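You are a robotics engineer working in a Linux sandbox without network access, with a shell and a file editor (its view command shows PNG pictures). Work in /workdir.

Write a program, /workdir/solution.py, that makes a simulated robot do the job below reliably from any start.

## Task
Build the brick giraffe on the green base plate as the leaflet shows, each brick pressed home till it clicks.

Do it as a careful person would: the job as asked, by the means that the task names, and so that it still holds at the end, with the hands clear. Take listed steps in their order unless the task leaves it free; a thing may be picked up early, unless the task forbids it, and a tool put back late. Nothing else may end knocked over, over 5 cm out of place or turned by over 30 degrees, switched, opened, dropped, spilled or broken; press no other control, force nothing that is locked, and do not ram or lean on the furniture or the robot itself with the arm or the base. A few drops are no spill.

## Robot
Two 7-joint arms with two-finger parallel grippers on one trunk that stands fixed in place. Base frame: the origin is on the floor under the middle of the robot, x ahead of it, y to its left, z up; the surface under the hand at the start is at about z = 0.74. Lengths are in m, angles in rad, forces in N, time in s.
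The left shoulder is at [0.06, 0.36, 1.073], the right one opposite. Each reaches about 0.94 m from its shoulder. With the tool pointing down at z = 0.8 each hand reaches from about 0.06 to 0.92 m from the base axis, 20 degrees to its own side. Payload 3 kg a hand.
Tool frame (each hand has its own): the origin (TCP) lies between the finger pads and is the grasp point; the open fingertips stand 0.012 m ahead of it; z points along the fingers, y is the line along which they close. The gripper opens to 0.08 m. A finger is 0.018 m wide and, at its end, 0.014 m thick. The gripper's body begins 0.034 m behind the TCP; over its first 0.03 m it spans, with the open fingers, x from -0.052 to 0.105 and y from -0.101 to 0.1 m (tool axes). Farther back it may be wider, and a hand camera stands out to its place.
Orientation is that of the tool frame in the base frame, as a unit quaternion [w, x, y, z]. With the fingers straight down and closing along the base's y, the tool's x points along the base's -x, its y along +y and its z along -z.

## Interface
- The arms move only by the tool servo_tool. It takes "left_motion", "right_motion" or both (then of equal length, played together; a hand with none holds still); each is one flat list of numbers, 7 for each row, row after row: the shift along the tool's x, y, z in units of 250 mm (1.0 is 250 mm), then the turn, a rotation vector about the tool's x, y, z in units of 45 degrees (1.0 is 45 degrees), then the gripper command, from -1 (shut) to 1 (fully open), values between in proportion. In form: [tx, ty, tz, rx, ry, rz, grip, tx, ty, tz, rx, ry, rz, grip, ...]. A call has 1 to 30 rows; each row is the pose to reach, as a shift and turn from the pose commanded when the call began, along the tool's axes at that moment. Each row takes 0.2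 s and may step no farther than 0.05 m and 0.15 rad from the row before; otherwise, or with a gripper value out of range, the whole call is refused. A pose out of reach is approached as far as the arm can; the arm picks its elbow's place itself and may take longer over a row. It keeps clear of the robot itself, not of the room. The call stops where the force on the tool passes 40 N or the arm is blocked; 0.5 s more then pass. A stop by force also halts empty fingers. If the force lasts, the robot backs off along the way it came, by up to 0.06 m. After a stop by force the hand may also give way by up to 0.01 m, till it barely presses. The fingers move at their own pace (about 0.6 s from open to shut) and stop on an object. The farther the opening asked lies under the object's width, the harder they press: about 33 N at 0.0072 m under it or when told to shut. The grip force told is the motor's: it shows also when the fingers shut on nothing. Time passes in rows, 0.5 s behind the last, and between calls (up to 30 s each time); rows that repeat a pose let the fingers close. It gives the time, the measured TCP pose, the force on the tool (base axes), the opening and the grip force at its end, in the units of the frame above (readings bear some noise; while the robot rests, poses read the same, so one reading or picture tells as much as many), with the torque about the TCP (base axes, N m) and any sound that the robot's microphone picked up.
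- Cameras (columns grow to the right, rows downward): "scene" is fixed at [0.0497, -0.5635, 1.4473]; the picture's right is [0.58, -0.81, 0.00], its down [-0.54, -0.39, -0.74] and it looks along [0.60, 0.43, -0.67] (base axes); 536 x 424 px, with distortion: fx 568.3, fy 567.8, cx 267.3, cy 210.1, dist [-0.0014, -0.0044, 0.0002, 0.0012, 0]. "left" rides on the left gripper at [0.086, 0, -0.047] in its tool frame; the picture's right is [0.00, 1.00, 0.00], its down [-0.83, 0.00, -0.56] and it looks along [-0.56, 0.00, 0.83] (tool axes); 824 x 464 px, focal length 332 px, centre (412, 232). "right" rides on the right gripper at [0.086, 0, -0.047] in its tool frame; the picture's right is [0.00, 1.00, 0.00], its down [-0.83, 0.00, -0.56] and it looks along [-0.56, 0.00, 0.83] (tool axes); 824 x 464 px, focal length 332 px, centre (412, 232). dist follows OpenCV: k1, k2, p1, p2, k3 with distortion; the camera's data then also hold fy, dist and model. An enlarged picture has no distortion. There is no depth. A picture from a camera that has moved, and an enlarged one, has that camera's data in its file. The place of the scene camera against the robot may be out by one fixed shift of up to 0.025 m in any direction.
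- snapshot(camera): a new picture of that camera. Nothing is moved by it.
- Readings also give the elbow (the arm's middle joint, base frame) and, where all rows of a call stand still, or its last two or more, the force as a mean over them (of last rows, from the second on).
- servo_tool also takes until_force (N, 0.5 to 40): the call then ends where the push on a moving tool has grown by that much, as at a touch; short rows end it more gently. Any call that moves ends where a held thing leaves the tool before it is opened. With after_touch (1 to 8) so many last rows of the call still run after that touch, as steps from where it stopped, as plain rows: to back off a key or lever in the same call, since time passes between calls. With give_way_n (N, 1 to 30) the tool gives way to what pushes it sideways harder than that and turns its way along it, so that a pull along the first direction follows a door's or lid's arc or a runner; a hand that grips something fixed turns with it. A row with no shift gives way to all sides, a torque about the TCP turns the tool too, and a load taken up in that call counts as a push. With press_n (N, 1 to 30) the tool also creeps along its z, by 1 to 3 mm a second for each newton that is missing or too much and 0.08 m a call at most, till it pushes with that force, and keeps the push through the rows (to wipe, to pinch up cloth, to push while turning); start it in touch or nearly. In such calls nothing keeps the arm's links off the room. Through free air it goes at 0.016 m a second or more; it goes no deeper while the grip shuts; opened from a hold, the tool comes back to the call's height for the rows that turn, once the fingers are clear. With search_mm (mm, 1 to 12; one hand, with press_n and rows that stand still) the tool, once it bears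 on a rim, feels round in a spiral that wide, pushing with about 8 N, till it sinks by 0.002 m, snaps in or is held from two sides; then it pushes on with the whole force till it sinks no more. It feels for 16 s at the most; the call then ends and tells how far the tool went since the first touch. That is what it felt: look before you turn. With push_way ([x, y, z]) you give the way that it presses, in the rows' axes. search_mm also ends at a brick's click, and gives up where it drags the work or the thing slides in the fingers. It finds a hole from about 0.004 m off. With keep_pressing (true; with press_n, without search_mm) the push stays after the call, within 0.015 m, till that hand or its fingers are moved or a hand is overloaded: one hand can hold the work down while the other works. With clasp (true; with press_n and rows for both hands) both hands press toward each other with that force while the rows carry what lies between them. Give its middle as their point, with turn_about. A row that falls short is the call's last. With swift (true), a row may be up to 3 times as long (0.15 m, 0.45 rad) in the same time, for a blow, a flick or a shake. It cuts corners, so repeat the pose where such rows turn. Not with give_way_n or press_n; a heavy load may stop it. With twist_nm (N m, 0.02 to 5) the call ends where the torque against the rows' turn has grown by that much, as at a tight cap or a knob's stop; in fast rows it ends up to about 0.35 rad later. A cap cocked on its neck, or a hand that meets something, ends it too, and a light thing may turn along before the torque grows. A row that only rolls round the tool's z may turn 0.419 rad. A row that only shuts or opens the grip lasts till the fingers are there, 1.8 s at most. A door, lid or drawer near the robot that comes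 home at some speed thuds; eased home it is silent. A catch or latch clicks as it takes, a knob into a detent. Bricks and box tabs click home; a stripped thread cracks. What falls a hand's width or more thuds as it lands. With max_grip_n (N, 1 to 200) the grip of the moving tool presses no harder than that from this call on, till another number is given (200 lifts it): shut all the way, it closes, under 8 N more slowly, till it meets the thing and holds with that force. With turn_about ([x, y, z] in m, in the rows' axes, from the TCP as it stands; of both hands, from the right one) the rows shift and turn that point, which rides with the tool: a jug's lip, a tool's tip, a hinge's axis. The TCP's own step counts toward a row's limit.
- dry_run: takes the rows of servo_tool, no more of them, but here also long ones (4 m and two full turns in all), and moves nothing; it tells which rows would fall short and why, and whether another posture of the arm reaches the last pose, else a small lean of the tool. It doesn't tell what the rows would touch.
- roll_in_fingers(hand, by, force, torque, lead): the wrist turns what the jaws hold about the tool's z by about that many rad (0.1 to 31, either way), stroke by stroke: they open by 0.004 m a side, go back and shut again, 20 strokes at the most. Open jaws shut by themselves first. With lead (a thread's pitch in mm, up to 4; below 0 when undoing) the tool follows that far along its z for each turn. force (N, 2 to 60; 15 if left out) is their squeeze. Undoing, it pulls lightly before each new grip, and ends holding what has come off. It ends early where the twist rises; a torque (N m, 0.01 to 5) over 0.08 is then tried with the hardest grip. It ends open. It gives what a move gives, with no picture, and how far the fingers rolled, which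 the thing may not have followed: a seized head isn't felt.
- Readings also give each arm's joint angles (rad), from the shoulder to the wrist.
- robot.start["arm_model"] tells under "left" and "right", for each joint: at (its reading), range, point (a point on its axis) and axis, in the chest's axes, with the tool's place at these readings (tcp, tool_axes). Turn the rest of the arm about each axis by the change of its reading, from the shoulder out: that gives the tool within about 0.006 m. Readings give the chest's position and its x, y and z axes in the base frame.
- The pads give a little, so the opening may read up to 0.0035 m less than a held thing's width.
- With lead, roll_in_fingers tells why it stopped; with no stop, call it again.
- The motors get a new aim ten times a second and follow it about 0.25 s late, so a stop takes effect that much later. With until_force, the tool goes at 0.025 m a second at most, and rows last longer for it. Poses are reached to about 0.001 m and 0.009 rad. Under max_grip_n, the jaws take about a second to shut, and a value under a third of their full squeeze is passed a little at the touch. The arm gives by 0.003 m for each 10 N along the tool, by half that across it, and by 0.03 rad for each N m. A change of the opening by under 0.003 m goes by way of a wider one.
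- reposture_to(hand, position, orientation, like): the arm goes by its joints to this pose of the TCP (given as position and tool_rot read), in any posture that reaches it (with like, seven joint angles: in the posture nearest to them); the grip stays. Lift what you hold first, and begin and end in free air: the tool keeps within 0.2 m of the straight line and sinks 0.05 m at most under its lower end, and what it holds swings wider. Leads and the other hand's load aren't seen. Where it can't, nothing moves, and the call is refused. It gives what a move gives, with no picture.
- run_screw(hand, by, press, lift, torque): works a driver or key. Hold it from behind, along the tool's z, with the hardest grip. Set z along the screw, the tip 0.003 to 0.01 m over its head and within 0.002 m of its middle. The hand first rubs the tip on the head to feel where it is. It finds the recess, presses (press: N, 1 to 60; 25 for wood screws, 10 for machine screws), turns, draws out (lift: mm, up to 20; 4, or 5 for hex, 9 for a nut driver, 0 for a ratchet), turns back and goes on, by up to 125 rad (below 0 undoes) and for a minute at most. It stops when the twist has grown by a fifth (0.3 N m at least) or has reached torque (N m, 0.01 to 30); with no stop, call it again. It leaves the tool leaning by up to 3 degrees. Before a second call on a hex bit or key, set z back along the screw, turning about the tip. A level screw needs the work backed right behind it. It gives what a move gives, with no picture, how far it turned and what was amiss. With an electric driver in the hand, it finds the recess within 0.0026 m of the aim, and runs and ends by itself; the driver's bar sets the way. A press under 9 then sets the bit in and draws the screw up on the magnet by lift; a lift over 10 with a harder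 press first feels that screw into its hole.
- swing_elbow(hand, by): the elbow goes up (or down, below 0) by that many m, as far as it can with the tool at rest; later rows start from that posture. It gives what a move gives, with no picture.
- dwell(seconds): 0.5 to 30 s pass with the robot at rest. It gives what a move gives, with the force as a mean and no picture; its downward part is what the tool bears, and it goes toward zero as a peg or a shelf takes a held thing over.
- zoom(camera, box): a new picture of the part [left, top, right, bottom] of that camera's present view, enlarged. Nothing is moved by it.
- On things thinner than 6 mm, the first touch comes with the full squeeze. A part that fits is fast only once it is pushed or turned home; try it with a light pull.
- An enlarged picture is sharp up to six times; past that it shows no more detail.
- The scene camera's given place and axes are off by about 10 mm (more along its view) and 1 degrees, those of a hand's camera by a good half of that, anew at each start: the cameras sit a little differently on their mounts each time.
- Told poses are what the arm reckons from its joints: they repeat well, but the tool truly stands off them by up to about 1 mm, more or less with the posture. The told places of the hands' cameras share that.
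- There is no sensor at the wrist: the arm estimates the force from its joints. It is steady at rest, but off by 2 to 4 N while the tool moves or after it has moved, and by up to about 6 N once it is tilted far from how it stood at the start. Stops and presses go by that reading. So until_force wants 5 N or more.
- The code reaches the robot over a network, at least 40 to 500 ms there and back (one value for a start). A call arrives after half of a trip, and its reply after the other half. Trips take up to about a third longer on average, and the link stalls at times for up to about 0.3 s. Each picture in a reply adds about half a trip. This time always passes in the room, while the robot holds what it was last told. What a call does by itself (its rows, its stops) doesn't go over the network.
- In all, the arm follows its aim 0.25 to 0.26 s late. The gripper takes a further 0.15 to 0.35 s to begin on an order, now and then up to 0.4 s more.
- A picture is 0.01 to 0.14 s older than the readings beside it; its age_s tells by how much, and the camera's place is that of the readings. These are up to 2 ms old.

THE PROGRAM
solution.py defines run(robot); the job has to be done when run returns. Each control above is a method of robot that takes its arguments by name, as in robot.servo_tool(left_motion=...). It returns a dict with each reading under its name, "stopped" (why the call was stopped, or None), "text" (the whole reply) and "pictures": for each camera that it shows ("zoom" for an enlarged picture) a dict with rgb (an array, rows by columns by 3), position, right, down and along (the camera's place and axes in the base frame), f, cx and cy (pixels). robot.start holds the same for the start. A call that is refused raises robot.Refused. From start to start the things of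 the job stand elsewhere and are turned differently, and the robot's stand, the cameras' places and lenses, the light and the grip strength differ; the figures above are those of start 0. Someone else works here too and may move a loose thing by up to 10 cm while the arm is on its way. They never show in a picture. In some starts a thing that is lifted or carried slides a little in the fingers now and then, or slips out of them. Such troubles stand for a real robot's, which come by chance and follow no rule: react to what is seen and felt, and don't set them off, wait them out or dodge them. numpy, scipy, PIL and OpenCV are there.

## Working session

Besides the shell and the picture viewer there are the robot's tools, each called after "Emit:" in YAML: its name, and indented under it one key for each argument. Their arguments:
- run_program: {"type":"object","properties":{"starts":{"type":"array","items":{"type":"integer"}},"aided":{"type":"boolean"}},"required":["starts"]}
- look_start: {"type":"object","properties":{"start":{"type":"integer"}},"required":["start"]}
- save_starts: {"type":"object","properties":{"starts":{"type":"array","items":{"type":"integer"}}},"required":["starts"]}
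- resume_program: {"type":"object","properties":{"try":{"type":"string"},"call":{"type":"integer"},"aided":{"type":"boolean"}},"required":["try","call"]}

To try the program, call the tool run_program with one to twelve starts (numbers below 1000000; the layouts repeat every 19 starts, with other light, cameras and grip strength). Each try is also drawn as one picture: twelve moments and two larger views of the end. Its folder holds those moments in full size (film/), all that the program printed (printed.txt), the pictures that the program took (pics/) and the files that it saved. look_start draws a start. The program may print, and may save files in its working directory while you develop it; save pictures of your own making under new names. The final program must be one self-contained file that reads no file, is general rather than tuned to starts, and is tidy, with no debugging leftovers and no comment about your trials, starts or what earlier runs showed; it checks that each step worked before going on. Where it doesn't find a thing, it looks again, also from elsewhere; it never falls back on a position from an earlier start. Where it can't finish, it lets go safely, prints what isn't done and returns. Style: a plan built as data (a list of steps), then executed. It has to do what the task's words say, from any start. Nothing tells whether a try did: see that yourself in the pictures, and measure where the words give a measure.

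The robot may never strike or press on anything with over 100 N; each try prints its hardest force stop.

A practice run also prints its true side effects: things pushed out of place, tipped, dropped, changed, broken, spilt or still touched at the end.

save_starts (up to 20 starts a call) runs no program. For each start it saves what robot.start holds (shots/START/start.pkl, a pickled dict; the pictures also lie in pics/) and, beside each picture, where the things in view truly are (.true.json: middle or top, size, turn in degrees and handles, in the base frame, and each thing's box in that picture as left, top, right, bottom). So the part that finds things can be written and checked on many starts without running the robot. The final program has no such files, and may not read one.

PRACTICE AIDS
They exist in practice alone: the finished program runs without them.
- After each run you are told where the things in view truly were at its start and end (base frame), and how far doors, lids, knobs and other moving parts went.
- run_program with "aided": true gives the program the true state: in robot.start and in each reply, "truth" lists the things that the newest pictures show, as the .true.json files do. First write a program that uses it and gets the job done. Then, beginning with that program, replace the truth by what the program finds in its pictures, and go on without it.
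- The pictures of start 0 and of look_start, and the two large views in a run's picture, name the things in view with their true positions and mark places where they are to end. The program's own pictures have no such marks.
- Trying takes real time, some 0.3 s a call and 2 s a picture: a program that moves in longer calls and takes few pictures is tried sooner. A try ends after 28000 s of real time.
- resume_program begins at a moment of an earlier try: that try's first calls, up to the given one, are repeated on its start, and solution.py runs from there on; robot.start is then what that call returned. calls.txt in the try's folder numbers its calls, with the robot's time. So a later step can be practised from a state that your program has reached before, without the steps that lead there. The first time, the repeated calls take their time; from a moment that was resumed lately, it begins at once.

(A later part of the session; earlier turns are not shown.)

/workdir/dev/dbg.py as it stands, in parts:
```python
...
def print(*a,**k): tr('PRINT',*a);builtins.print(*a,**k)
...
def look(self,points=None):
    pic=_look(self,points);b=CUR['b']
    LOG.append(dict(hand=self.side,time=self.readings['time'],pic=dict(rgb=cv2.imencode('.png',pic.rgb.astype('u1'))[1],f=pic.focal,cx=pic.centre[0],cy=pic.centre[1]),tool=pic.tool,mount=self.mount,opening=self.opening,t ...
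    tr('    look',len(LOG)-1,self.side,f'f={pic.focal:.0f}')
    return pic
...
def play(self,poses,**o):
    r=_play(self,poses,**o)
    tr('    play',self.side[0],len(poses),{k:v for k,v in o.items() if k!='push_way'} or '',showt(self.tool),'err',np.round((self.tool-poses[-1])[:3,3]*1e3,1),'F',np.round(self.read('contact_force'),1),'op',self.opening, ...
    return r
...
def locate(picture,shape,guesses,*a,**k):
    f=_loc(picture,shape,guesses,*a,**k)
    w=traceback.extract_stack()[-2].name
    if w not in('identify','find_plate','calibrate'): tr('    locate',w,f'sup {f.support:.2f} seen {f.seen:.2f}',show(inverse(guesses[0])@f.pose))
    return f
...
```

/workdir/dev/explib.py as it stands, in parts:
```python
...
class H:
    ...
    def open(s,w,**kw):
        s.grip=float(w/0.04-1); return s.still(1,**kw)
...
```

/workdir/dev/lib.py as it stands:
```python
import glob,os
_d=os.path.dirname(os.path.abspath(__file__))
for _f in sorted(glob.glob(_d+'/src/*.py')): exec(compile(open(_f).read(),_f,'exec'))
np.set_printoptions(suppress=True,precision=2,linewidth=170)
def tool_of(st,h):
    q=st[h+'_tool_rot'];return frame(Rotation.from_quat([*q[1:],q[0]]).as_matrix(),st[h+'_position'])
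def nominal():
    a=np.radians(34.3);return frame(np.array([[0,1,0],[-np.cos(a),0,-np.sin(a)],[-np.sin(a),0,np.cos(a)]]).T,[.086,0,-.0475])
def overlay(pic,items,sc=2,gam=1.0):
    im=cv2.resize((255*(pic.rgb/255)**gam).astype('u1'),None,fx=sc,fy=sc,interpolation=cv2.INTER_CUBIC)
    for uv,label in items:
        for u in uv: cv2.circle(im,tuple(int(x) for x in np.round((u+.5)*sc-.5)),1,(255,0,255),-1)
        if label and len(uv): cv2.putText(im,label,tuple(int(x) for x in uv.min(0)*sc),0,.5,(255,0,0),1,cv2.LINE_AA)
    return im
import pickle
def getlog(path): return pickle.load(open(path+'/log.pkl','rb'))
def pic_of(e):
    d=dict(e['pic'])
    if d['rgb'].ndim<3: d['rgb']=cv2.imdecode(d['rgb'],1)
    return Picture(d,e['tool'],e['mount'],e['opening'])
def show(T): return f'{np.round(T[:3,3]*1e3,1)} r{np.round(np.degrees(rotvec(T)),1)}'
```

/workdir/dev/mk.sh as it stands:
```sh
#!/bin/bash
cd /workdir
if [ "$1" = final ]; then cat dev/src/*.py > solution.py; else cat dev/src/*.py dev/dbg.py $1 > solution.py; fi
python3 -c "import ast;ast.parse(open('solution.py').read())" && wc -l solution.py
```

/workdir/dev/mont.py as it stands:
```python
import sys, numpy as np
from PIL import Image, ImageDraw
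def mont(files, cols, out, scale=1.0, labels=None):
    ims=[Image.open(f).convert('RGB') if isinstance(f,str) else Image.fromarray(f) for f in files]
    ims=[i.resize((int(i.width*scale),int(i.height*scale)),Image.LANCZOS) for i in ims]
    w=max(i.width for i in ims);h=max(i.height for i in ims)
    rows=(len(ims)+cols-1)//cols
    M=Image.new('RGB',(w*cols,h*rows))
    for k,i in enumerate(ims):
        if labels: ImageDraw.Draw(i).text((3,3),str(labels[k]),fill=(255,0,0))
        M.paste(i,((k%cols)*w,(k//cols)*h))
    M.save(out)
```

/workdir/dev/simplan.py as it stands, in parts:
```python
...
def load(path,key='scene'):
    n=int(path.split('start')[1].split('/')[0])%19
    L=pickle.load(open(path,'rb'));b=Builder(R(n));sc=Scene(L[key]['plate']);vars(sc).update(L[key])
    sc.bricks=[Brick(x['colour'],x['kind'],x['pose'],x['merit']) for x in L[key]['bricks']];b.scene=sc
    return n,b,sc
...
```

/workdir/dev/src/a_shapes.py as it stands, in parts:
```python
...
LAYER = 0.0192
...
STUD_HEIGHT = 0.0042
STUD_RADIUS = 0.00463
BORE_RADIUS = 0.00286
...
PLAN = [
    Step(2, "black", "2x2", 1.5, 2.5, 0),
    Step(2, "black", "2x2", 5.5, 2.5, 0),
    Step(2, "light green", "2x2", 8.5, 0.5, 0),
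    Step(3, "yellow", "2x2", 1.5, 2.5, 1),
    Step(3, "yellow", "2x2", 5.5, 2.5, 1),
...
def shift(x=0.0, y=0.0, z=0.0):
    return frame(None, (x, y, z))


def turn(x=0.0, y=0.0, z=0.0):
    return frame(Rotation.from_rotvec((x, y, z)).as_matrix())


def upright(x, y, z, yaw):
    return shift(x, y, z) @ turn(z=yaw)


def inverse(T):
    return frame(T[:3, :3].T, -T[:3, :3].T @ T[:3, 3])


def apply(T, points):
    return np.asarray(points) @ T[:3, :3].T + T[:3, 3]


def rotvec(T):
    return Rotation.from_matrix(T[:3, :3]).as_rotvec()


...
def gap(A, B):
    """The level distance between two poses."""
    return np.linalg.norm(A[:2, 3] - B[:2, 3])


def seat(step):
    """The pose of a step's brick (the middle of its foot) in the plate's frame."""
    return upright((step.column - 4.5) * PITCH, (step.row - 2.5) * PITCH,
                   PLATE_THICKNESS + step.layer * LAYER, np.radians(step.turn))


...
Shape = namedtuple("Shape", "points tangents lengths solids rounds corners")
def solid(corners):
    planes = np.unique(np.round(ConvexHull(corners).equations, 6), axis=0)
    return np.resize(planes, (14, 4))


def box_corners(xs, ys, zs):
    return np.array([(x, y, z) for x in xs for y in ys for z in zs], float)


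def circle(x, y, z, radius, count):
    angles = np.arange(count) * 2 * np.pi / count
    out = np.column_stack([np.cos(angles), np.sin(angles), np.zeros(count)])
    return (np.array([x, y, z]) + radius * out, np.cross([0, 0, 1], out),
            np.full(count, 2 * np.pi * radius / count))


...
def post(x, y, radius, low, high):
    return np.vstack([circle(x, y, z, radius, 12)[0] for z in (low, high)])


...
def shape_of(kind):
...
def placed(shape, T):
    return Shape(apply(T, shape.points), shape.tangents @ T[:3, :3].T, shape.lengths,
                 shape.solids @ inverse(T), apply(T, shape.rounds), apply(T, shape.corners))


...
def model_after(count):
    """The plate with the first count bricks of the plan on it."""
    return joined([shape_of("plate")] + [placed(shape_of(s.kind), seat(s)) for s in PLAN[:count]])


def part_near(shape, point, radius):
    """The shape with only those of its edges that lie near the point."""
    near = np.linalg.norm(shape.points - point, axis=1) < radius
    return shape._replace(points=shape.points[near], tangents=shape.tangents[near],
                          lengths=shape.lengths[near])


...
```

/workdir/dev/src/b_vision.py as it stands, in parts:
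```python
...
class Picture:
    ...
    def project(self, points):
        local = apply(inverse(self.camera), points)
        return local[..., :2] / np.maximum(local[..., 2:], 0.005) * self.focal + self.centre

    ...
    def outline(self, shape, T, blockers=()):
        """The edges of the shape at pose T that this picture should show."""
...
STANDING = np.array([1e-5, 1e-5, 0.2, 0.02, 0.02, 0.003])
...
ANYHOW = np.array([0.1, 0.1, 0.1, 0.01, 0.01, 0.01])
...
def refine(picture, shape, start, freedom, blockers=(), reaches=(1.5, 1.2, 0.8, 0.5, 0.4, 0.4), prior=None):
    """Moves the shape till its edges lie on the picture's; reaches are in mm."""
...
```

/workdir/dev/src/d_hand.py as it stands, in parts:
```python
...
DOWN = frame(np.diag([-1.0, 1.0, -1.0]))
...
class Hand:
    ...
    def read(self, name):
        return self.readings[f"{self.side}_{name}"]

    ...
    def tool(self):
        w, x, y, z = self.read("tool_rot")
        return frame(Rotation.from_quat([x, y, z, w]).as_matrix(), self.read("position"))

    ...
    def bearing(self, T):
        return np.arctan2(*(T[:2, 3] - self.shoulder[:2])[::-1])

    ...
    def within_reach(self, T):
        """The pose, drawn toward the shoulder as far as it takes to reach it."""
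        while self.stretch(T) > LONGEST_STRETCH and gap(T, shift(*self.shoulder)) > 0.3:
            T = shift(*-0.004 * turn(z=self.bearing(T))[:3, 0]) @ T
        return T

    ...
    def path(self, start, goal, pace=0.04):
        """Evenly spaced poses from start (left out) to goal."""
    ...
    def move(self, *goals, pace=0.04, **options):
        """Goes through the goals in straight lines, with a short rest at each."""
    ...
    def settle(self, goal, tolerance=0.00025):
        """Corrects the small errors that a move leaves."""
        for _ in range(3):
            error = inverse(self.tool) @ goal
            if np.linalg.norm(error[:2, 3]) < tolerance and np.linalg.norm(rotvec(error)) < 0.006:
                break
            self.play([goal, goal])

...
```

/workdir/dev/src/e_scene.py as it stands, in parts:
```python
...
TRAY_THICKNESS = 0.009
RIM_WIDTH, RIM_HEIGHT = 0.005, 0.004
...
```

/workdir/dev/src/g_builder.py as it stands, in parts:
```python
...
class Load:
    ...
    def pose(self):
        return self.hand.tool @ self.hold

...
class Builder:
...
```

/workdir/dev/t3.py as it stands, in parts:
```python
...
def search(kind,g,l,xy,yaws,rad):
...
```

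```bash
cd /workdir; cat > dev/t13.py <<'EOF'
import sys;sys.path.insert(0,'dev')
from lib import *
from mont import mont
L=getlog('runs/010_start9');e=L['log'][49];p=pic_of(e);sc=e['scene']
a,b=sc['tray_half'];T=sc['tray'];print(show(T),a,b)
ys=np.arange(-b,b,.002)
items=[(p.project(apply(T,box_corners((-a-dx,),ys,(z,)))),'') for dx,z in((0,RIM_HEIGHT),(RIM_WIDTH,RIM_HEIGHT),(RIM_WIDTH,-TRAY_THICKNESS))]
ims=[overlay(p,items,1.5)]
L=getlog('runs/010_start0');e=L['log'][67];p=pic_of(e);sc=e['scene'];step=PLAN[19]
model=part_near(model_after(19),seat(step)[:3,3],.07)
fit=locate(p,model,[sc['plate']],.006,STANDING)
ims.append(overlay(p,[(p.outline(model,fit.pose).pixels,'')],1.5,.7))
fit2=locate(p,model,[sc['plate']],.006,ANYHOW);print(fit.support,fit2.support,show(inverse(sc['plate'])@fit2.pose))
mont(ims,1,'dev/m1.png',.8)
EOF
python3 dev/t13.py; python3 - <<'EOF'
import json,glob
for n in range(19):
    d={}
    for f in glob.glob(f'/workdir/shots/{n}/pics/*.true.json'):
        j=json.load(open(f))
        for t in (j if isinstance(j,list) else j.get('things',j)):
            if isinstance(t,dict): d[(t['name'],tuple(t.get('middle',t.get('top',[0]))))]=t
    pl=[k[1] for k in d if 'plate' in k[0]];xs=[k[1][0] for k in d if 'brick' in k[0]]
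    print(n,pl[:1],min(xs),max(xs))
EOF
```

```text
[574.9 -45.8 749.1] r[0. 0. 0.] 0.15300000000000014 0.3890000000000003
0.45822759934753654 0.506297561627595 [ 2.5 -1.5 -0.7] r[-0.1 -1.3  0.2]
0 [(0,)] 0 0
1 [(0,)] 0 0
2 [(0,)] 0 0
3 [(0,)] 0 0
4 [(0,)] 0 0
5 [(0,)] 0 0
6 [(0,)] 0 0
7 [(0,)] 0 0
8 [(0,)] 0 0
9 [(0,)] 0 0
10 [(0,)] 0 0
11 [(0,)] 0 0
12 [(0,)] 0 0
13 [(0,)] 0 0
14 [(0,)] 0 0
15 [(0,)] 0 0
16 [(0,)] 0 0
17 [(0,)] 0 0
18 [(0,)] 0 0
```

View /workdir/dev/m1.png

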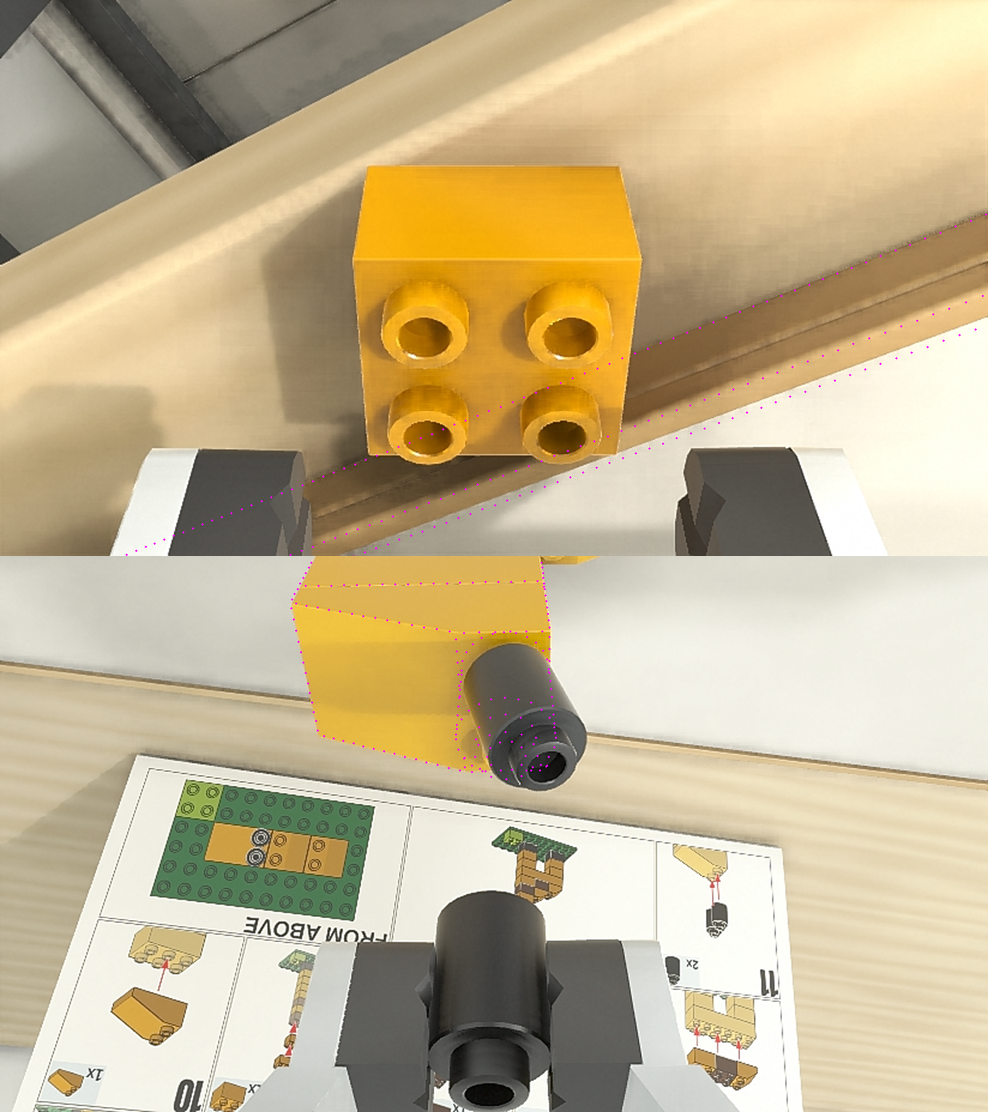

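```bash
cd /workdir; grep "search_mm" runs/010_start0/trace.txt | cut -c150-420; cat > dev/t13.py <<'EOF'
import sys;sys.path.insert(0,'dev')
from lib import *
from mont import mont
ims=[]
for run,ks in(('010_start0',(67,)),('010_start7',(-1,))):
  L=getlog('runs/'+run)
  for k in ks:
    e=L['log'][k];p=pic_of(e);sc=e['scene'];step=PLAN[19]
    model=part_near(model_after(18),seat(step)[:3,3],.07)
    hs=sc['plate']@seat(PLAN[18])
    fit=locate(p,model,[sc['plate']],.006,STANDING,[placed(shape_of('horn'),hs).solids])
    hs=fit.pose@seat(PLAN[18])
    for z in(0,.002,.004):
        f=refine(p,shape_of('horn'),hs@shift(z=z),np.array([.05,.05,1e-5,.001,.001,.005]))
        print(run,fit.support,f.support,show(inverse(hs)@f.pose))
    ims.append(overlay(p,[(p.outline(model,fit.pose).pixels,''),(p.outline(shape_of('horn'),hs).pixels,'')],1.5,.7))
mont(ims,1,'dev/m1.png',.8)
EOF
python3 dev/t13.py; head -c 600 shots/0/pics/*scene.true.json
```

```text
stopped in row 8 (left hand): it sank and bears again, or is held from HEARD pop, click
010_start0 0.65806619658097 0.10319563887202923 [-1.   1.1 -1.9] r[ 1.1  2.4 -0. ]
010_start0 0.65806619658097 0.222550253699114 [-0.7 -0.2  4.6] r[ 3.1 -1.4  0. ]
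010_start0 0.65806619658097 0.21313046128613342 [-0.8 -0.   4.1] r[ 0.5 -0.8  0. ]
010_start7 0.6688673814630879 0.5675047184496335 [-0.   0.4  0.6] r[-0.2  0.  -0. ]
010_start7 0.6688673814630879 0.5636550850329959 [-0.   0.4  0.7] r[-0.3 -0.   0. ]
010_start7 0.6688673814630879 0.21745617322438587 [-0.   1.6  4. ] r[ 2.6 -0.2 -0. ]
{"time_s": 0.0, "things": [{"name": "green base plate", "centre": [0.619, -0.155, 0.754], "size": [0.16, 0.096, 0.011], "yaw": -80.0, "tilt": 0, "foot_top_z": [0.749, 0.76], "box": [225, 213, 333, 278]}, {"name": "black two-by-two brick", "centre": [0.748, -0.082, 0.761], "size": [0.032, 0.032, 0.023], "yaw": 17.0, "tilt": 0, "foot_top_z": [0.749, 0.772], "box": [275, 176, 297, 197]}, {"name": "black two-by-two brick", "centre": [0.702, -0.46, 0.761], "size": [0.032, 0.032, 0.023], "yaw": -33.0, "tilt": 0, "foot_top_z": [0.749, 0.772], "box": [455, 276, 487, 304]}, {"name": "light green two-by
```

View /workdir/dev/m1.png

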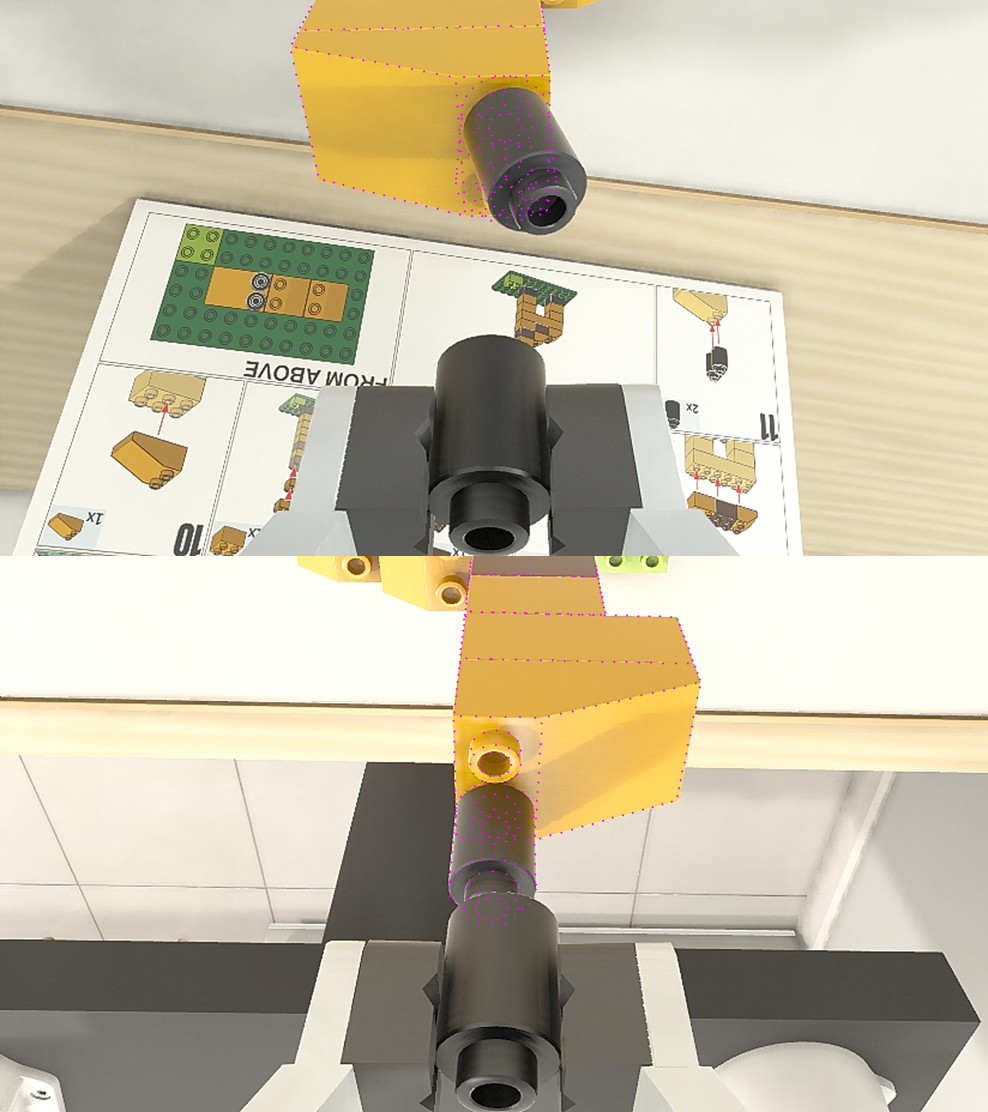

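```bash
cd /workdir; cat > dev/t14.py <<'EOF'
import re,glob,collections,numpy as np,sys
S=collections.defaultdict(lambda:collections.defaultdict(list))
num=lambda s:[float(x) for x in re.findall(r'-?\d+\.?\d*',s)]
for f in glob.glob(f'runs/{sys.argv[1]}_start*/trace.txt'):
    first=False
    for l in open(f):
        m=re.search(r'pick (left|right) (.*?) \[',l)
        if m: key=m.group(2);first=True;gz=num(l.split('grip')[1])[2]
        if 'locate pinpoint' in l and num(l.split('sup')[1])[0]>.6: S[key]['pin'].append(num(l.split('seen')[1])[3])
        if '-> sight' in l and first:
            g=num(l.split('grip')[1]);first=False
            if abs(g[2]-gz)<2.5:S[key]['hold'].append(g[2]-gz);S[key]['plate'].append(num(l.split('plate')[1])[2]-749)
        if '-> press True' in l: S[key]['end'].append(num(l.split('rel')[1])[2])
for k,v in S.items(): print(k.ljust(18),*[f'{n} {np.median(x):.2f}±{1.48*np.median(abs(np.array(x)-np.median(x))):.2f}({len(x)})' for n,x in v.items()])
EOF
python3 dev/t14.py 010
cat > dev/t15.py <<'EOF'
import sys;sys.path.insert(0,'dev')
from lib import *
from mont import mont
L=getlog('runs/010_start0');ims=[]
for k in(61,62):
    e=L['log'][k];p=pic_of(e)
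    T=p.tool@e['load'][1] if e['load'] else [b for b in e['scene']['bricks'] if b['kind']=='horn' and gap(b['pose'],p.tool)<.01][0]['pose']
    f=locate(p,shape_of('horn'),[T],.005,STANDING);o=p.outline(shape_of('horn'),f.pose)
    lo=(o.pixels.min(0)-15).astype(int);hi=(o.pixels.max(0)+15).astype(int)
    im=overlay(p,[(o.pixels,'')],4,.5);ims.append(im[lo[1]*4:hi[1]*4,lo[0]*4:hi[0]*4])
mont(ims,2,'dev/m1.png',1)
EOF
python3 dev/t15.py
```

```text
black 2x2          pin -0.10±0.30(16) hold -0.30±0.44(16) plate -0.30±0.15(16) end -0.30±0.15(16)
light green 2x2    pin -0.10±0.15(9) hold 0.05±0.37(8) plate -0.10±0.37(8) end 0.00±0.30(8)
black horn         pin -0.85±0.22(10) hold 0.70±0.15(3) plate -0.30±0.30(3) end -1.90±1.04(3)
yellow 2x2         pin 0.00±0.44(60) hold -0.30±0.74(50) plate -0.25±0.37(50) end -0.20±0.30(51)
yellow 2x6         pin 0.05±0.52(8) hold 0.10±0.74(7) plate 0.00±0.44(7) end -0.20±0.15(7)
brown 2x2          pin -0.15±0.44(20) hold 0.00±0.67(18) plate -0.30±0.44(18) end -0.20±0.30(19)
yellow 2x2 slope   pin -0.50±0.44(16) hold -0.20±0.74(13) plate -0.20±0.59(13) end -0.30±0.30(13)
yellow 2x3         pin 0.00±0.44(9) hold -0.55±1.11(6) plate -0.10±0.59(6) end 0.10±0.30(6)
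yellow 2x3 slope   pin -0.10±0.59(9) end -1.90±2.66(2) hold -0.50±0.59(5) plate 0.20±0.30(5)
```

View /workdir/dev/m1.png

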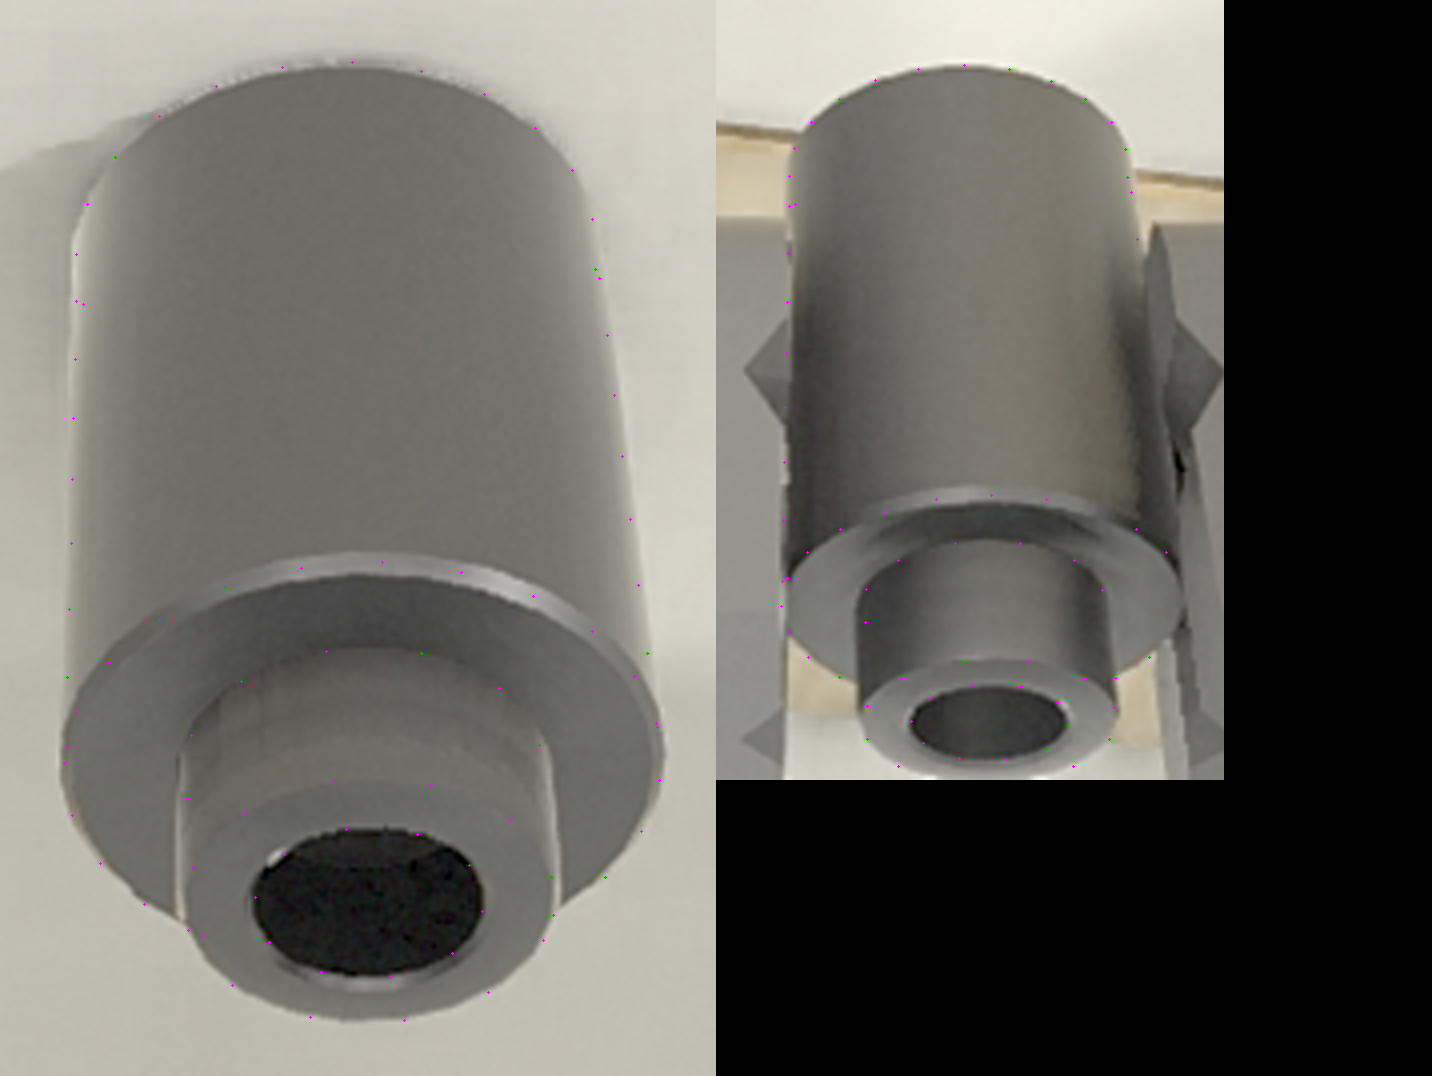

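```bash
cd /workdir; cat > dev/t15.py <<'EOF'
import sys;sys.path.insert(0,'dev')
import lib
from lib import *
cases=[]
for r in('010_start0','010_start7'):
    for e in getlog('runs/'+r)['log']:
        if e['where'][-1]=='pinpoint':
            hs=[b for b in e['scene']['bricks'] if b['kind']=='horn' and gap(b['pose'],e['tool'])<.012]
            if hs: cases.append((pic_of(e),hs[0]['pose'],STANDING))
        elif e['where'][-1]=='sight' and e['load'][0]=='horn': p=pic_of(e);cases.append((p,p.tool@e['load'][1],np.array([.1,.1,1e-5,.01,.01,.01])))
def horn(R,c,cs,n=36):
    top=LAYER
    edges=[circle(0,0,c,R,n),circle(0,0,top-c,R,n),circle(0,0,top,R-c,n),circle(0,0,top,STUD_RADIUS,20),circle(0,0,top+STUD_HEIGHT,BORE_RADIUS,16),circle(0,0,top+STUD_HEIGHT-cs,STUD_RADIUS,20)]
    bodies=[post(0,0,R,c,top-c),post(0,0,STUD_RADIUS,top,top+STUD_HEIGHT-cs)]
    return Shape(*(np.concatenate(p) for p in zip(*edges)),np.array([solid(b) for b in bodies]),np.zeros((1,3)),np.vstack(bodies))
def test(name,sh):
    out=[[],[]]
    for p,T,fr in cases:
        f=locate(p,sh,[T],.005,fr)
        if f.support>.5:
            out[fr is not STANDING].append((f.support,(f.pose[2,3]-T[2,3])*1e3 if fr is STANDING else (p.tool[2,3]-f.pose[2,3])*1e3,*(inverse(p.tool)@f.pose)[:2,3]*1e3))
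    print(name,'pin',np.mean(out[0],0)[:2],np.std(out[0],0)[1].round(2),'hand',np.mean(out[1],0),np.std(out[1],0))
test('old',shape_of('horn'))
for R in(.0077,.0078):
  lib.HORN_RADIUS=R
  for c,cs in((.0004,.0004),(.0003,.0003),(.0005,.0005),(.0004,0)): test((R,c,cs),horn(R,c,cs))
EOF
python3 dev/t15.py
```

```text
old pin [ 0.82 -0.82] 0.22 hand [ 0.74 19.12 -1.38  0.17] [0.05 0.51 0.39 0.2 ]
(0.0077, 0.0004, 0.0004) pin [0.81 0.5 ] 0.24 hand [ 0.65 17.8   0.51  0.15] [0.03 0.47 0.43 0.14]
(0.0077, 0.0003, 0.0003) pin [0.83 0.14] 0.24 hand [ 0.65 18.13  0.02  0.16] [0.03 0.49 0.44 0.15]
(0.0077, 0.0005, 0.0005) pin [0.79 0.86] 0.25 hand [ 0.63 17.49  0.93  0.15] [0.04 0.48 0.44 0.16]
(0.0077, 0.0004, 0) pin [ 0.83 -0.05] 0.23 hand [ 0.66 18.04  0.21  0.16] [0.04 0.48 0.51 0.15]
(0.0078, 0.0004, 0.0004) pin [ 0.81 -0.1 ] 0.22 hand [ 0.65 18.11  0.05  0.16] [0.03 0.45 0.43 0.18]
(0.0078, 0.0003, 0.0003) pin [ 0.82 -0.4 ] 0.23 hand [ 0.65 18.44 -0.45  0.16] [0.03 0.48 0.43 0.18]
(0.0078, 0.0005, 0.0005) pin [0.79 0.22] 0.22 hand [ 0.62 17.77  0.5   0.15] [0.03 0.45 0.41 0.18]
(0.0078, 0.0004, 0) pin [ 0.83 -0.53] 0.23 hand [ 0.67 18.48 -0.39  0.16] [0.04 0.54 0.48 0.17]
```

```bash
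cd /workdir; cat dev/exp4.py | head -40; head -c 1500 runs/009_start12/printed.txt; echo; grep -n "mount\|PRINT" runs/010_start14/trace.txt | head -5 | cut -c1-200; python3 - <<'EOF'
import json,glob
for n in range(19):
    th=[t for f in glob.glob(f'/workdir/shots/{n}/pics/*.true.json') for t in json.load(open(f))['things']]
    pl=[t['centre'][:2] for t in th if 'plate' in t['name']];xs=[t['centre'][0] for t in th if 'brick' in t['name']]
    print(n,pl[:1],min(xs),max(xs),end=' | ')
EOF
```

```text
def run(robot):
    b=Builder(robot);l,r=b.hands
    def dry(h,poses):
        back,rows=inverse(h.tool),[]
        for T in poses:
            st=back@T;rows+=[*st[:3,3]/.25,*rotvec(st)/(np.pi/4),1]
        return robot.dry_run(**{f'{h.side}_motion':[float(v) for v in rows]})['text']
    l.move(upright(.46,.4,1.1,0)@DOWN)
    h=r
    for rad,bear,pitch in((.4,.3,0),(.6,.5,0),(.76,.4,0),(.83,.4,.45),(.86,.4,.6)):
        p=h.shoulder[:2]+rad*np.array([np.cos(bear),np.sin(bear)])
        h.move(upright(*h.shoulder[:2]+min(rad,.7)*np.array([np.cos(bear),np.sin(bear)]),.95,bear+np.pi/4)@DOWN)
        for sg in(1,-1):
            if pitch and sg<0: continue
            A=np.arange(0,3.5,.125)*sg
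            P=[upright(*p,.8,bear)@turn(y=-pitch)@turn(z=np.pi/4+a)@DOWN for a in A]
            print(rad,pitch,sg,round(h.stretch(P[0]),3),dry(h,P)[:420].replace('\n',' | '))
0.4 0 1 0.319 every row is in reach
0.4 0 -1 0.319 every row is in reach
0.6 0 1 0.516 every row is in reach
0.6 0 -1 0.516 every row is in reach
0.76 0 1 0.675 every row is in reach
0.76 0 -1 0.675 every row is in reach
0.83 0.45 1 0.672 right hand would fall short: row 27 (row 27: the arm is stretched; short by 0.002 m and 4.102 rad; another posture of the arm reaches the last pose)
0.86 0.6 1 0.687 right hand would fall short: row 27 (row 27: the arm is stretched; short by 0.001 m and 4.695 rad; another posture of the arm reaches the last pose)

14:   30.4 mount 4 [ 93.8  -3.  -56.9] r[-27.3 -26.3  86.9] plate [527.2 -70.8 748.6] r[ 0.  0. 88.] 0.35
24:   57.5 mount 4 [ 75.9  -1.4 -45.5] r[-27.6 -27.   86.9] plate [526.9 -71.4 748.7] r[ 0.   0.  87.7] 2.25
25:   57.5 PRINT   trouble: the views of the base plate disagree
40:   97.4 mount 4 [ 93.6  -2.7 -56. ] r[-27.3 -26.3  87.1] plate [527.3 -71.3 748.5] r[ 0.   0.  87.7] 0.61
50:  125.1 mount 4 [ 76.1  -1.  -45. ] r[-27.6 -27.1  86.9] plate [527.  -71.1 748.5] r[ 0.   0.  87.7] 0.47
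0 [[0.619, -0.155]] 0.439 0.76 | 1 [[0.504, -0.147]] 0.438 0.766 | 2 [[0.607, -0.148]] 0.493 0.729 | 3 [[0.611, -0.053]] 0.491 0.811 | 4 [[0.482, 0.045]] 0.393 0.658 | 5 [[0.708, -0.137]] 0.59 0.855 | 6 [[0.485, -0.111]] 0.406 0.653 | 7 [[0.607, -0.098]] 0.498 0.755 | 8 [[0.607, -0.098]] 0.441 0.805 | 9 [[0.557, -0.048]] 0.389 0.698 | 10 [[0.417, -0.102]] 0.349 0.653 | 11 [[0.442, -0.176]] 0.294 0.605 | 12 [[0.707, -0.148]] 0.541 0.856 | 13 [[0.575, -0.077]] 0.341 0.77 | 14 [[0.527, -0.071]] 0.517 0.75 | 15 [[0.453, 0.001]] 0.308 0.546 | 16 [[0.569, 0.134]] 0.452 0.718 | 17 [[0.457, -0.098]] 0.293 0.594 | 18 [[0.691, -0.144]] 0.489 0.729 | 
```

```bash
cd /workdir; cat > dev/exp5.py <<'EOF'
def run(robot):
    b=Builder(robot);l,r=b.hands;P=builtins.print
    def dry(h,poses):
        back,rows=inverse(h.tool),[]
        for T in poses:
            st=back@T;rows+=[*st[:3,3]/.25,*rotvec(st)/(np.pi/4),1]
        return robot.dry_run(**{f'{h.side}_motion':[float(v) for v in rows]})
    def off(h):
        return round(((np.array(h.read('elbow'))-h.shoulder)@turn(z=h.bearing(h.tool))[:3,1])*h.sign,3)
    def swing(h):
        T,t,o=h.tool,h.readings['time'],off(h);rep=robot.swing_elbow(hand=h.side,by=0.3);h.readings.update(rep)
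        P('swing',o,'->',off(h),round(h.readings['time']-t,1),'s',show(inverse(T)@h.tool),np.array(h.read('joint angles')),rep['stopped'],rep['text'][:0]);return rep
    l.move(upright(.46,.4,1.1,0)@DOWN);h=r
    h.move(upright(.5,.05,.9,-.4)@DOWN,upright(.5,.05,.9,3.4)@DOWN);P(swing(h)['text'][:300])
    for x,y,z,a in((.45,-.38,1.1,0),(.5,0,.85,-1.2),(.36,-.45,.85,1.5),(.33,-.2,1.02,0),(.7,-.1,.85,2.8),(.36,-.4,1.0,0),(.6,-.1,.85,0)):
        h.move(h.within_reach(upright(x,y,z,a)@DOWN));swing(h)
    rep=None
    for rad,bear in((.42,.3),(.55,.4)):
        p=h.shoulder[:2]+rad*np.array([np.cos(bear),np.sin(bear)])
        for a in(0,.8,1.6,2.4,3.1,-.8):
            T=upright(*p,.85,bear+a);h.move(T@DOWN);robot.swing_elbow(hand=h.side,by=0.3)
            rep=dry(h,[shift(z=-.07*min(1,k/6))@T@turn(y=-np.radians(5*k))@DOWN for k in range(1,18)])
            P(rad,a,rep['text'][:110].replace('\n','|'))
    P({k:v for k,v in rep.items() if k!='text'})
    rng=np.random.default_rng(0);E={0:[],1:[],2:[]}
    for k in range(36):
        G=upright(rng.uniform(.45,.68),rng.uniform(-.2,0),rng.uniform(.83,.95),rng.uniform(-.5,2.5))@DOWN
        h.move(shift(z=.04)@G);v=k%3
        if v==0:
            h.move(shift(z=.007)@G,pace=.011,until_force=9);h.settle(shift(z=.007)@G);h.move(shift(z=.0035)@G,pace=.0015,until_force=6)
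        if v==1:
            h.move(shift(z=.009)@G,pace=.011,until_force=9);h.play([shift(z=z)@G for z in(.0075,.006,.0045,.0035)],until_force=6)
        if v==2:
            h.move(shift(z=.012)@G,pace=.011,until_force=9);h.play([shift(z=z)@G for z in(.0105,.009,.0075)],until_force=6);h.play([shift(z=z)@G for z in(.006,.0045,.0035)],until_force=6)
        e=inverse(G)@h.tool@shift(z=.0185)@inverse(shift(z=.0185));E[v].append([*(apply(h.tool,(0,0,.0185))-apply(G,(0,0,.0185)))[:2]*1e3,np.degrees(rotvec(inverse(G)@h.tool)[2])])
    for v in E: P(v,np.mean(E[v],0),np.std(E[v],0),np.abs(E[v]).max(0))
EOF
dev/mk.sh dev/exp5.py
```

```text
1529 solution.py
```

Emit:
run_program:
  starts: [7]

```text
start 7: the program ran to its end; ended at 334 s after 203 calls; force stops 0; side effects: none; picture: runs/011_start7/film.png
truly, at the start (base frame, m): green base plate middle [0.607, -0.098, 0.754], turned 91.0 degrees; black two-by-two brick middle [0.635, -0.257, 0.761], turned 171.0 degrees; black two-by-two brick middle [0.707, -0.379, 0.761], turned -78.0 degrees; light green two-by-two brick middle [0.599, -0.459, 0.761], turned -133.0 degrees; yellow two-by-two brick middle [0.699, -0.083, 0.761], turned 119.0 degrees; yellow two-by-two brick middle [0.549, -0.386, 0.761], turned -100.0 degrees; yellow two-by-two brick middle [0.557, 0.364, 0.752], turned 75.0 degrees; yellow two-by-two brick middle [0.54, -0.448, 0.761], turned -110.0 degrees; yellow two-by-six brick middle [0.73, 0.156, 0.761], turned -121.0 degrees; yellow two-by-two sloped brick middle [0.755, -0.042, 0.761], turned -169.0 degrees; brown two-by-two brick middle [0.546, 0.081, 0.761], turned 98.0 degrees; yellow two-by-two brick middle [0.498, 0.374, 0.752], turned -175.0 degrees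; yellow two-by-two sloped brick middle [0.545, 0.03, 0.761], turned -179.0 degrees; brown two-by-two brick middle [0.5, -0.167, 0.761], turned -134.0 degrees; yellow two-by-two brick middle [0.698, 0.029, 0.761], turned 84.0 degrees; brown two-by-two brick middle [0.641, 0.369, 0.752], turned -137.0 degrees
truly, at the end (base frame, m): green base plate middle [0.607, -0.098, 0.754], turned 91.0 degrees; black two-by-two brick middle [0.635, -0.257, 0.761], turned 171.0 degrees; black two-by-two brick middle [0.707, -0.379, 0.761], turned -78.0 degrees; light green two-by-two brick middle [0.599, -0.459, 0.761], turned -133.0 degrees; yellow two-by-two brick middle [0.699, -0.083, 0.761], turned 119.0 degrees; yellow two-by-two brick middle [0.549, -0.386, 0.761], turned -100.0 degrees; yellow two-by-two brick middle [0.557, 0.364, 0.752], turned 75.0 degrees; yellow two-by-two brick middle [0.54, -0.448, 0.761], turned -110.0 degrees; yellow two-by-six brick middle [0.73, 0.156, 0.761], turned -121.0 degrees; yellow two-by-two sloped brick middle [0.755, -0.042, 0.761], turned -169.0 degrees; brown two-by-two brick middle [0.546, 0.081, 0.761], turned 98.0 degrees; yellow two-by-two brick middle [0.498, 0.374, 0.752], turned -175.0 degrees; yellow two-by-two sloped brick middle [0.545, 0.03, 0.761], turned -179.0 degrees; brown two-by-two brick middle [0.5, -0.167, 0.761], turned -134.0 degrees; yellow two-by-two brick middle [0.698, 0.029, 0.761], turned 84.0 degrees; brown two-by-two brick middle [0.641, 0.369, 0.752], turned -137.0 degrees
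swing 0.107 -> 0.062 1.3 s [-0.  -0.3 -0.1] r[ 0.1 -0.2  0.1] [ 0.23  0.45  0.55  2.01 -0.33  0.78 -2.43] None 
time: 12.0
left_position: [0.4604, 0.4, 1.1001]
left_tool_rot: [-0.001, 0.0, 1.0, 0.001]
left_contact_force: [-0.4, -1.2, 0.2]
left_ft_torque: [0.11, -0.04, -0.13]
left_opening: 0.08
left_grip_force: 0.1
left_joint angles: [-0.042, -0.468, -0.052, 2.466, -0.028, 1.145, -0.075]
left_elbow: [-0.0092, 
swing -0.047 -> -0.047 0.8 s [-0.1  0.3  0.1] r[ 0.1  0.1 -0.1] [-0.35 -0.53  0.27  2.5   0.14  1.16 -0.17] None 
swing 0.048 -> 0.048 0.9 s [ 0.  -0.1 -0.1] r[-0.1 -0.1 -0. ] [ 0.3   0.43  0.38  2.15 -0.27  0.6   2.07] None 
swing 0.0 -> 0.0 0.9 s [-0.1  0.1 -0. ] r[0. 0. 0.] [-0.29 -0.17 -0.01  3.   -0.02  0.32 -1.77] None 
swing -0.238 -> -0.073 1.6 s [-0.1 -0.4 -0. ] r[-0.   0.  -0.1] [ 0.22 -0.74  0.33  2.85  0.26  1.02  0.33] None 
swing 0.045 -> 0.045 0.9 s [-0.1  0.1  0.1] r[0.1 0.1 0.1] [ 0.13  0.73  0.3   1.62 -0.27  0.84 -2.25] None 
swing -0.017 -> -0.017 0.9 s [-0.2  0.1  0.1] r[ 0.   0.  -0.1] [-0.21 -0.71  0.08  2.91  0.07  0.94 -0.19] None 
swing 0.046 -> 0.046 0.9 s [-0.1 -0.4 -0.1] r[ 0.  -0.1  0. ] [ 0.11  0.5   0.34  2.03 -0.27  0.65  0.63] None 
0.42 0 right hand would fall short: row 10, 11, 12, 13, 14, 15, 16, 17 (row 10: joint 5 at its end (1 is at the shoul
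0.42 0.8 every row is in reach
0.42 1.6 every row is in reach
0.42 2.4 every row is in reach
0.42 3.1 every row is in reach
0.42 -0.8 every row is in reach
0.55 0 right hand would fall short: row 12, 13, 14, 15, 16, 17 (row 12: joint 5 at its end (1 is at the shoulder); sh
0.55 0.8 every row is in reach
0.55 1.6 every row is in reach
0.55 2.4 every row is in reach
0.55 3.1 right hand would fall short: row 15, 16, 17 (row 15: the arm is stretched; short by 0.002 m and 0.122 rad; no 
0.55 -0.8 right hand would fall short: row 16, 17 (row 16: joint 2, 7 at its end (1 is at the shoulder); short by 0.002 
{'stopped': None, 'right hand would fall short': 'row 16, 17 (row 16: joint 2, 7 at its end (1 is at the shoulder); short by 0.002 m and 0.052 rad; another posture of the arm reaches the last pose)', 'pictures': {}}
0 [ 0.19 -0.04  0.  ] [0.39 0.19 0.19] [0.88 0.4  0.32]
1 [ 0.12  0.11 -0.01] [0.2  0.38 0.11] [0.35 0.66 0.21]
2 [ 0.04 -0.01  0.  ] [0.3  0.51 0.22] [0.64 1.11 0.41]
```

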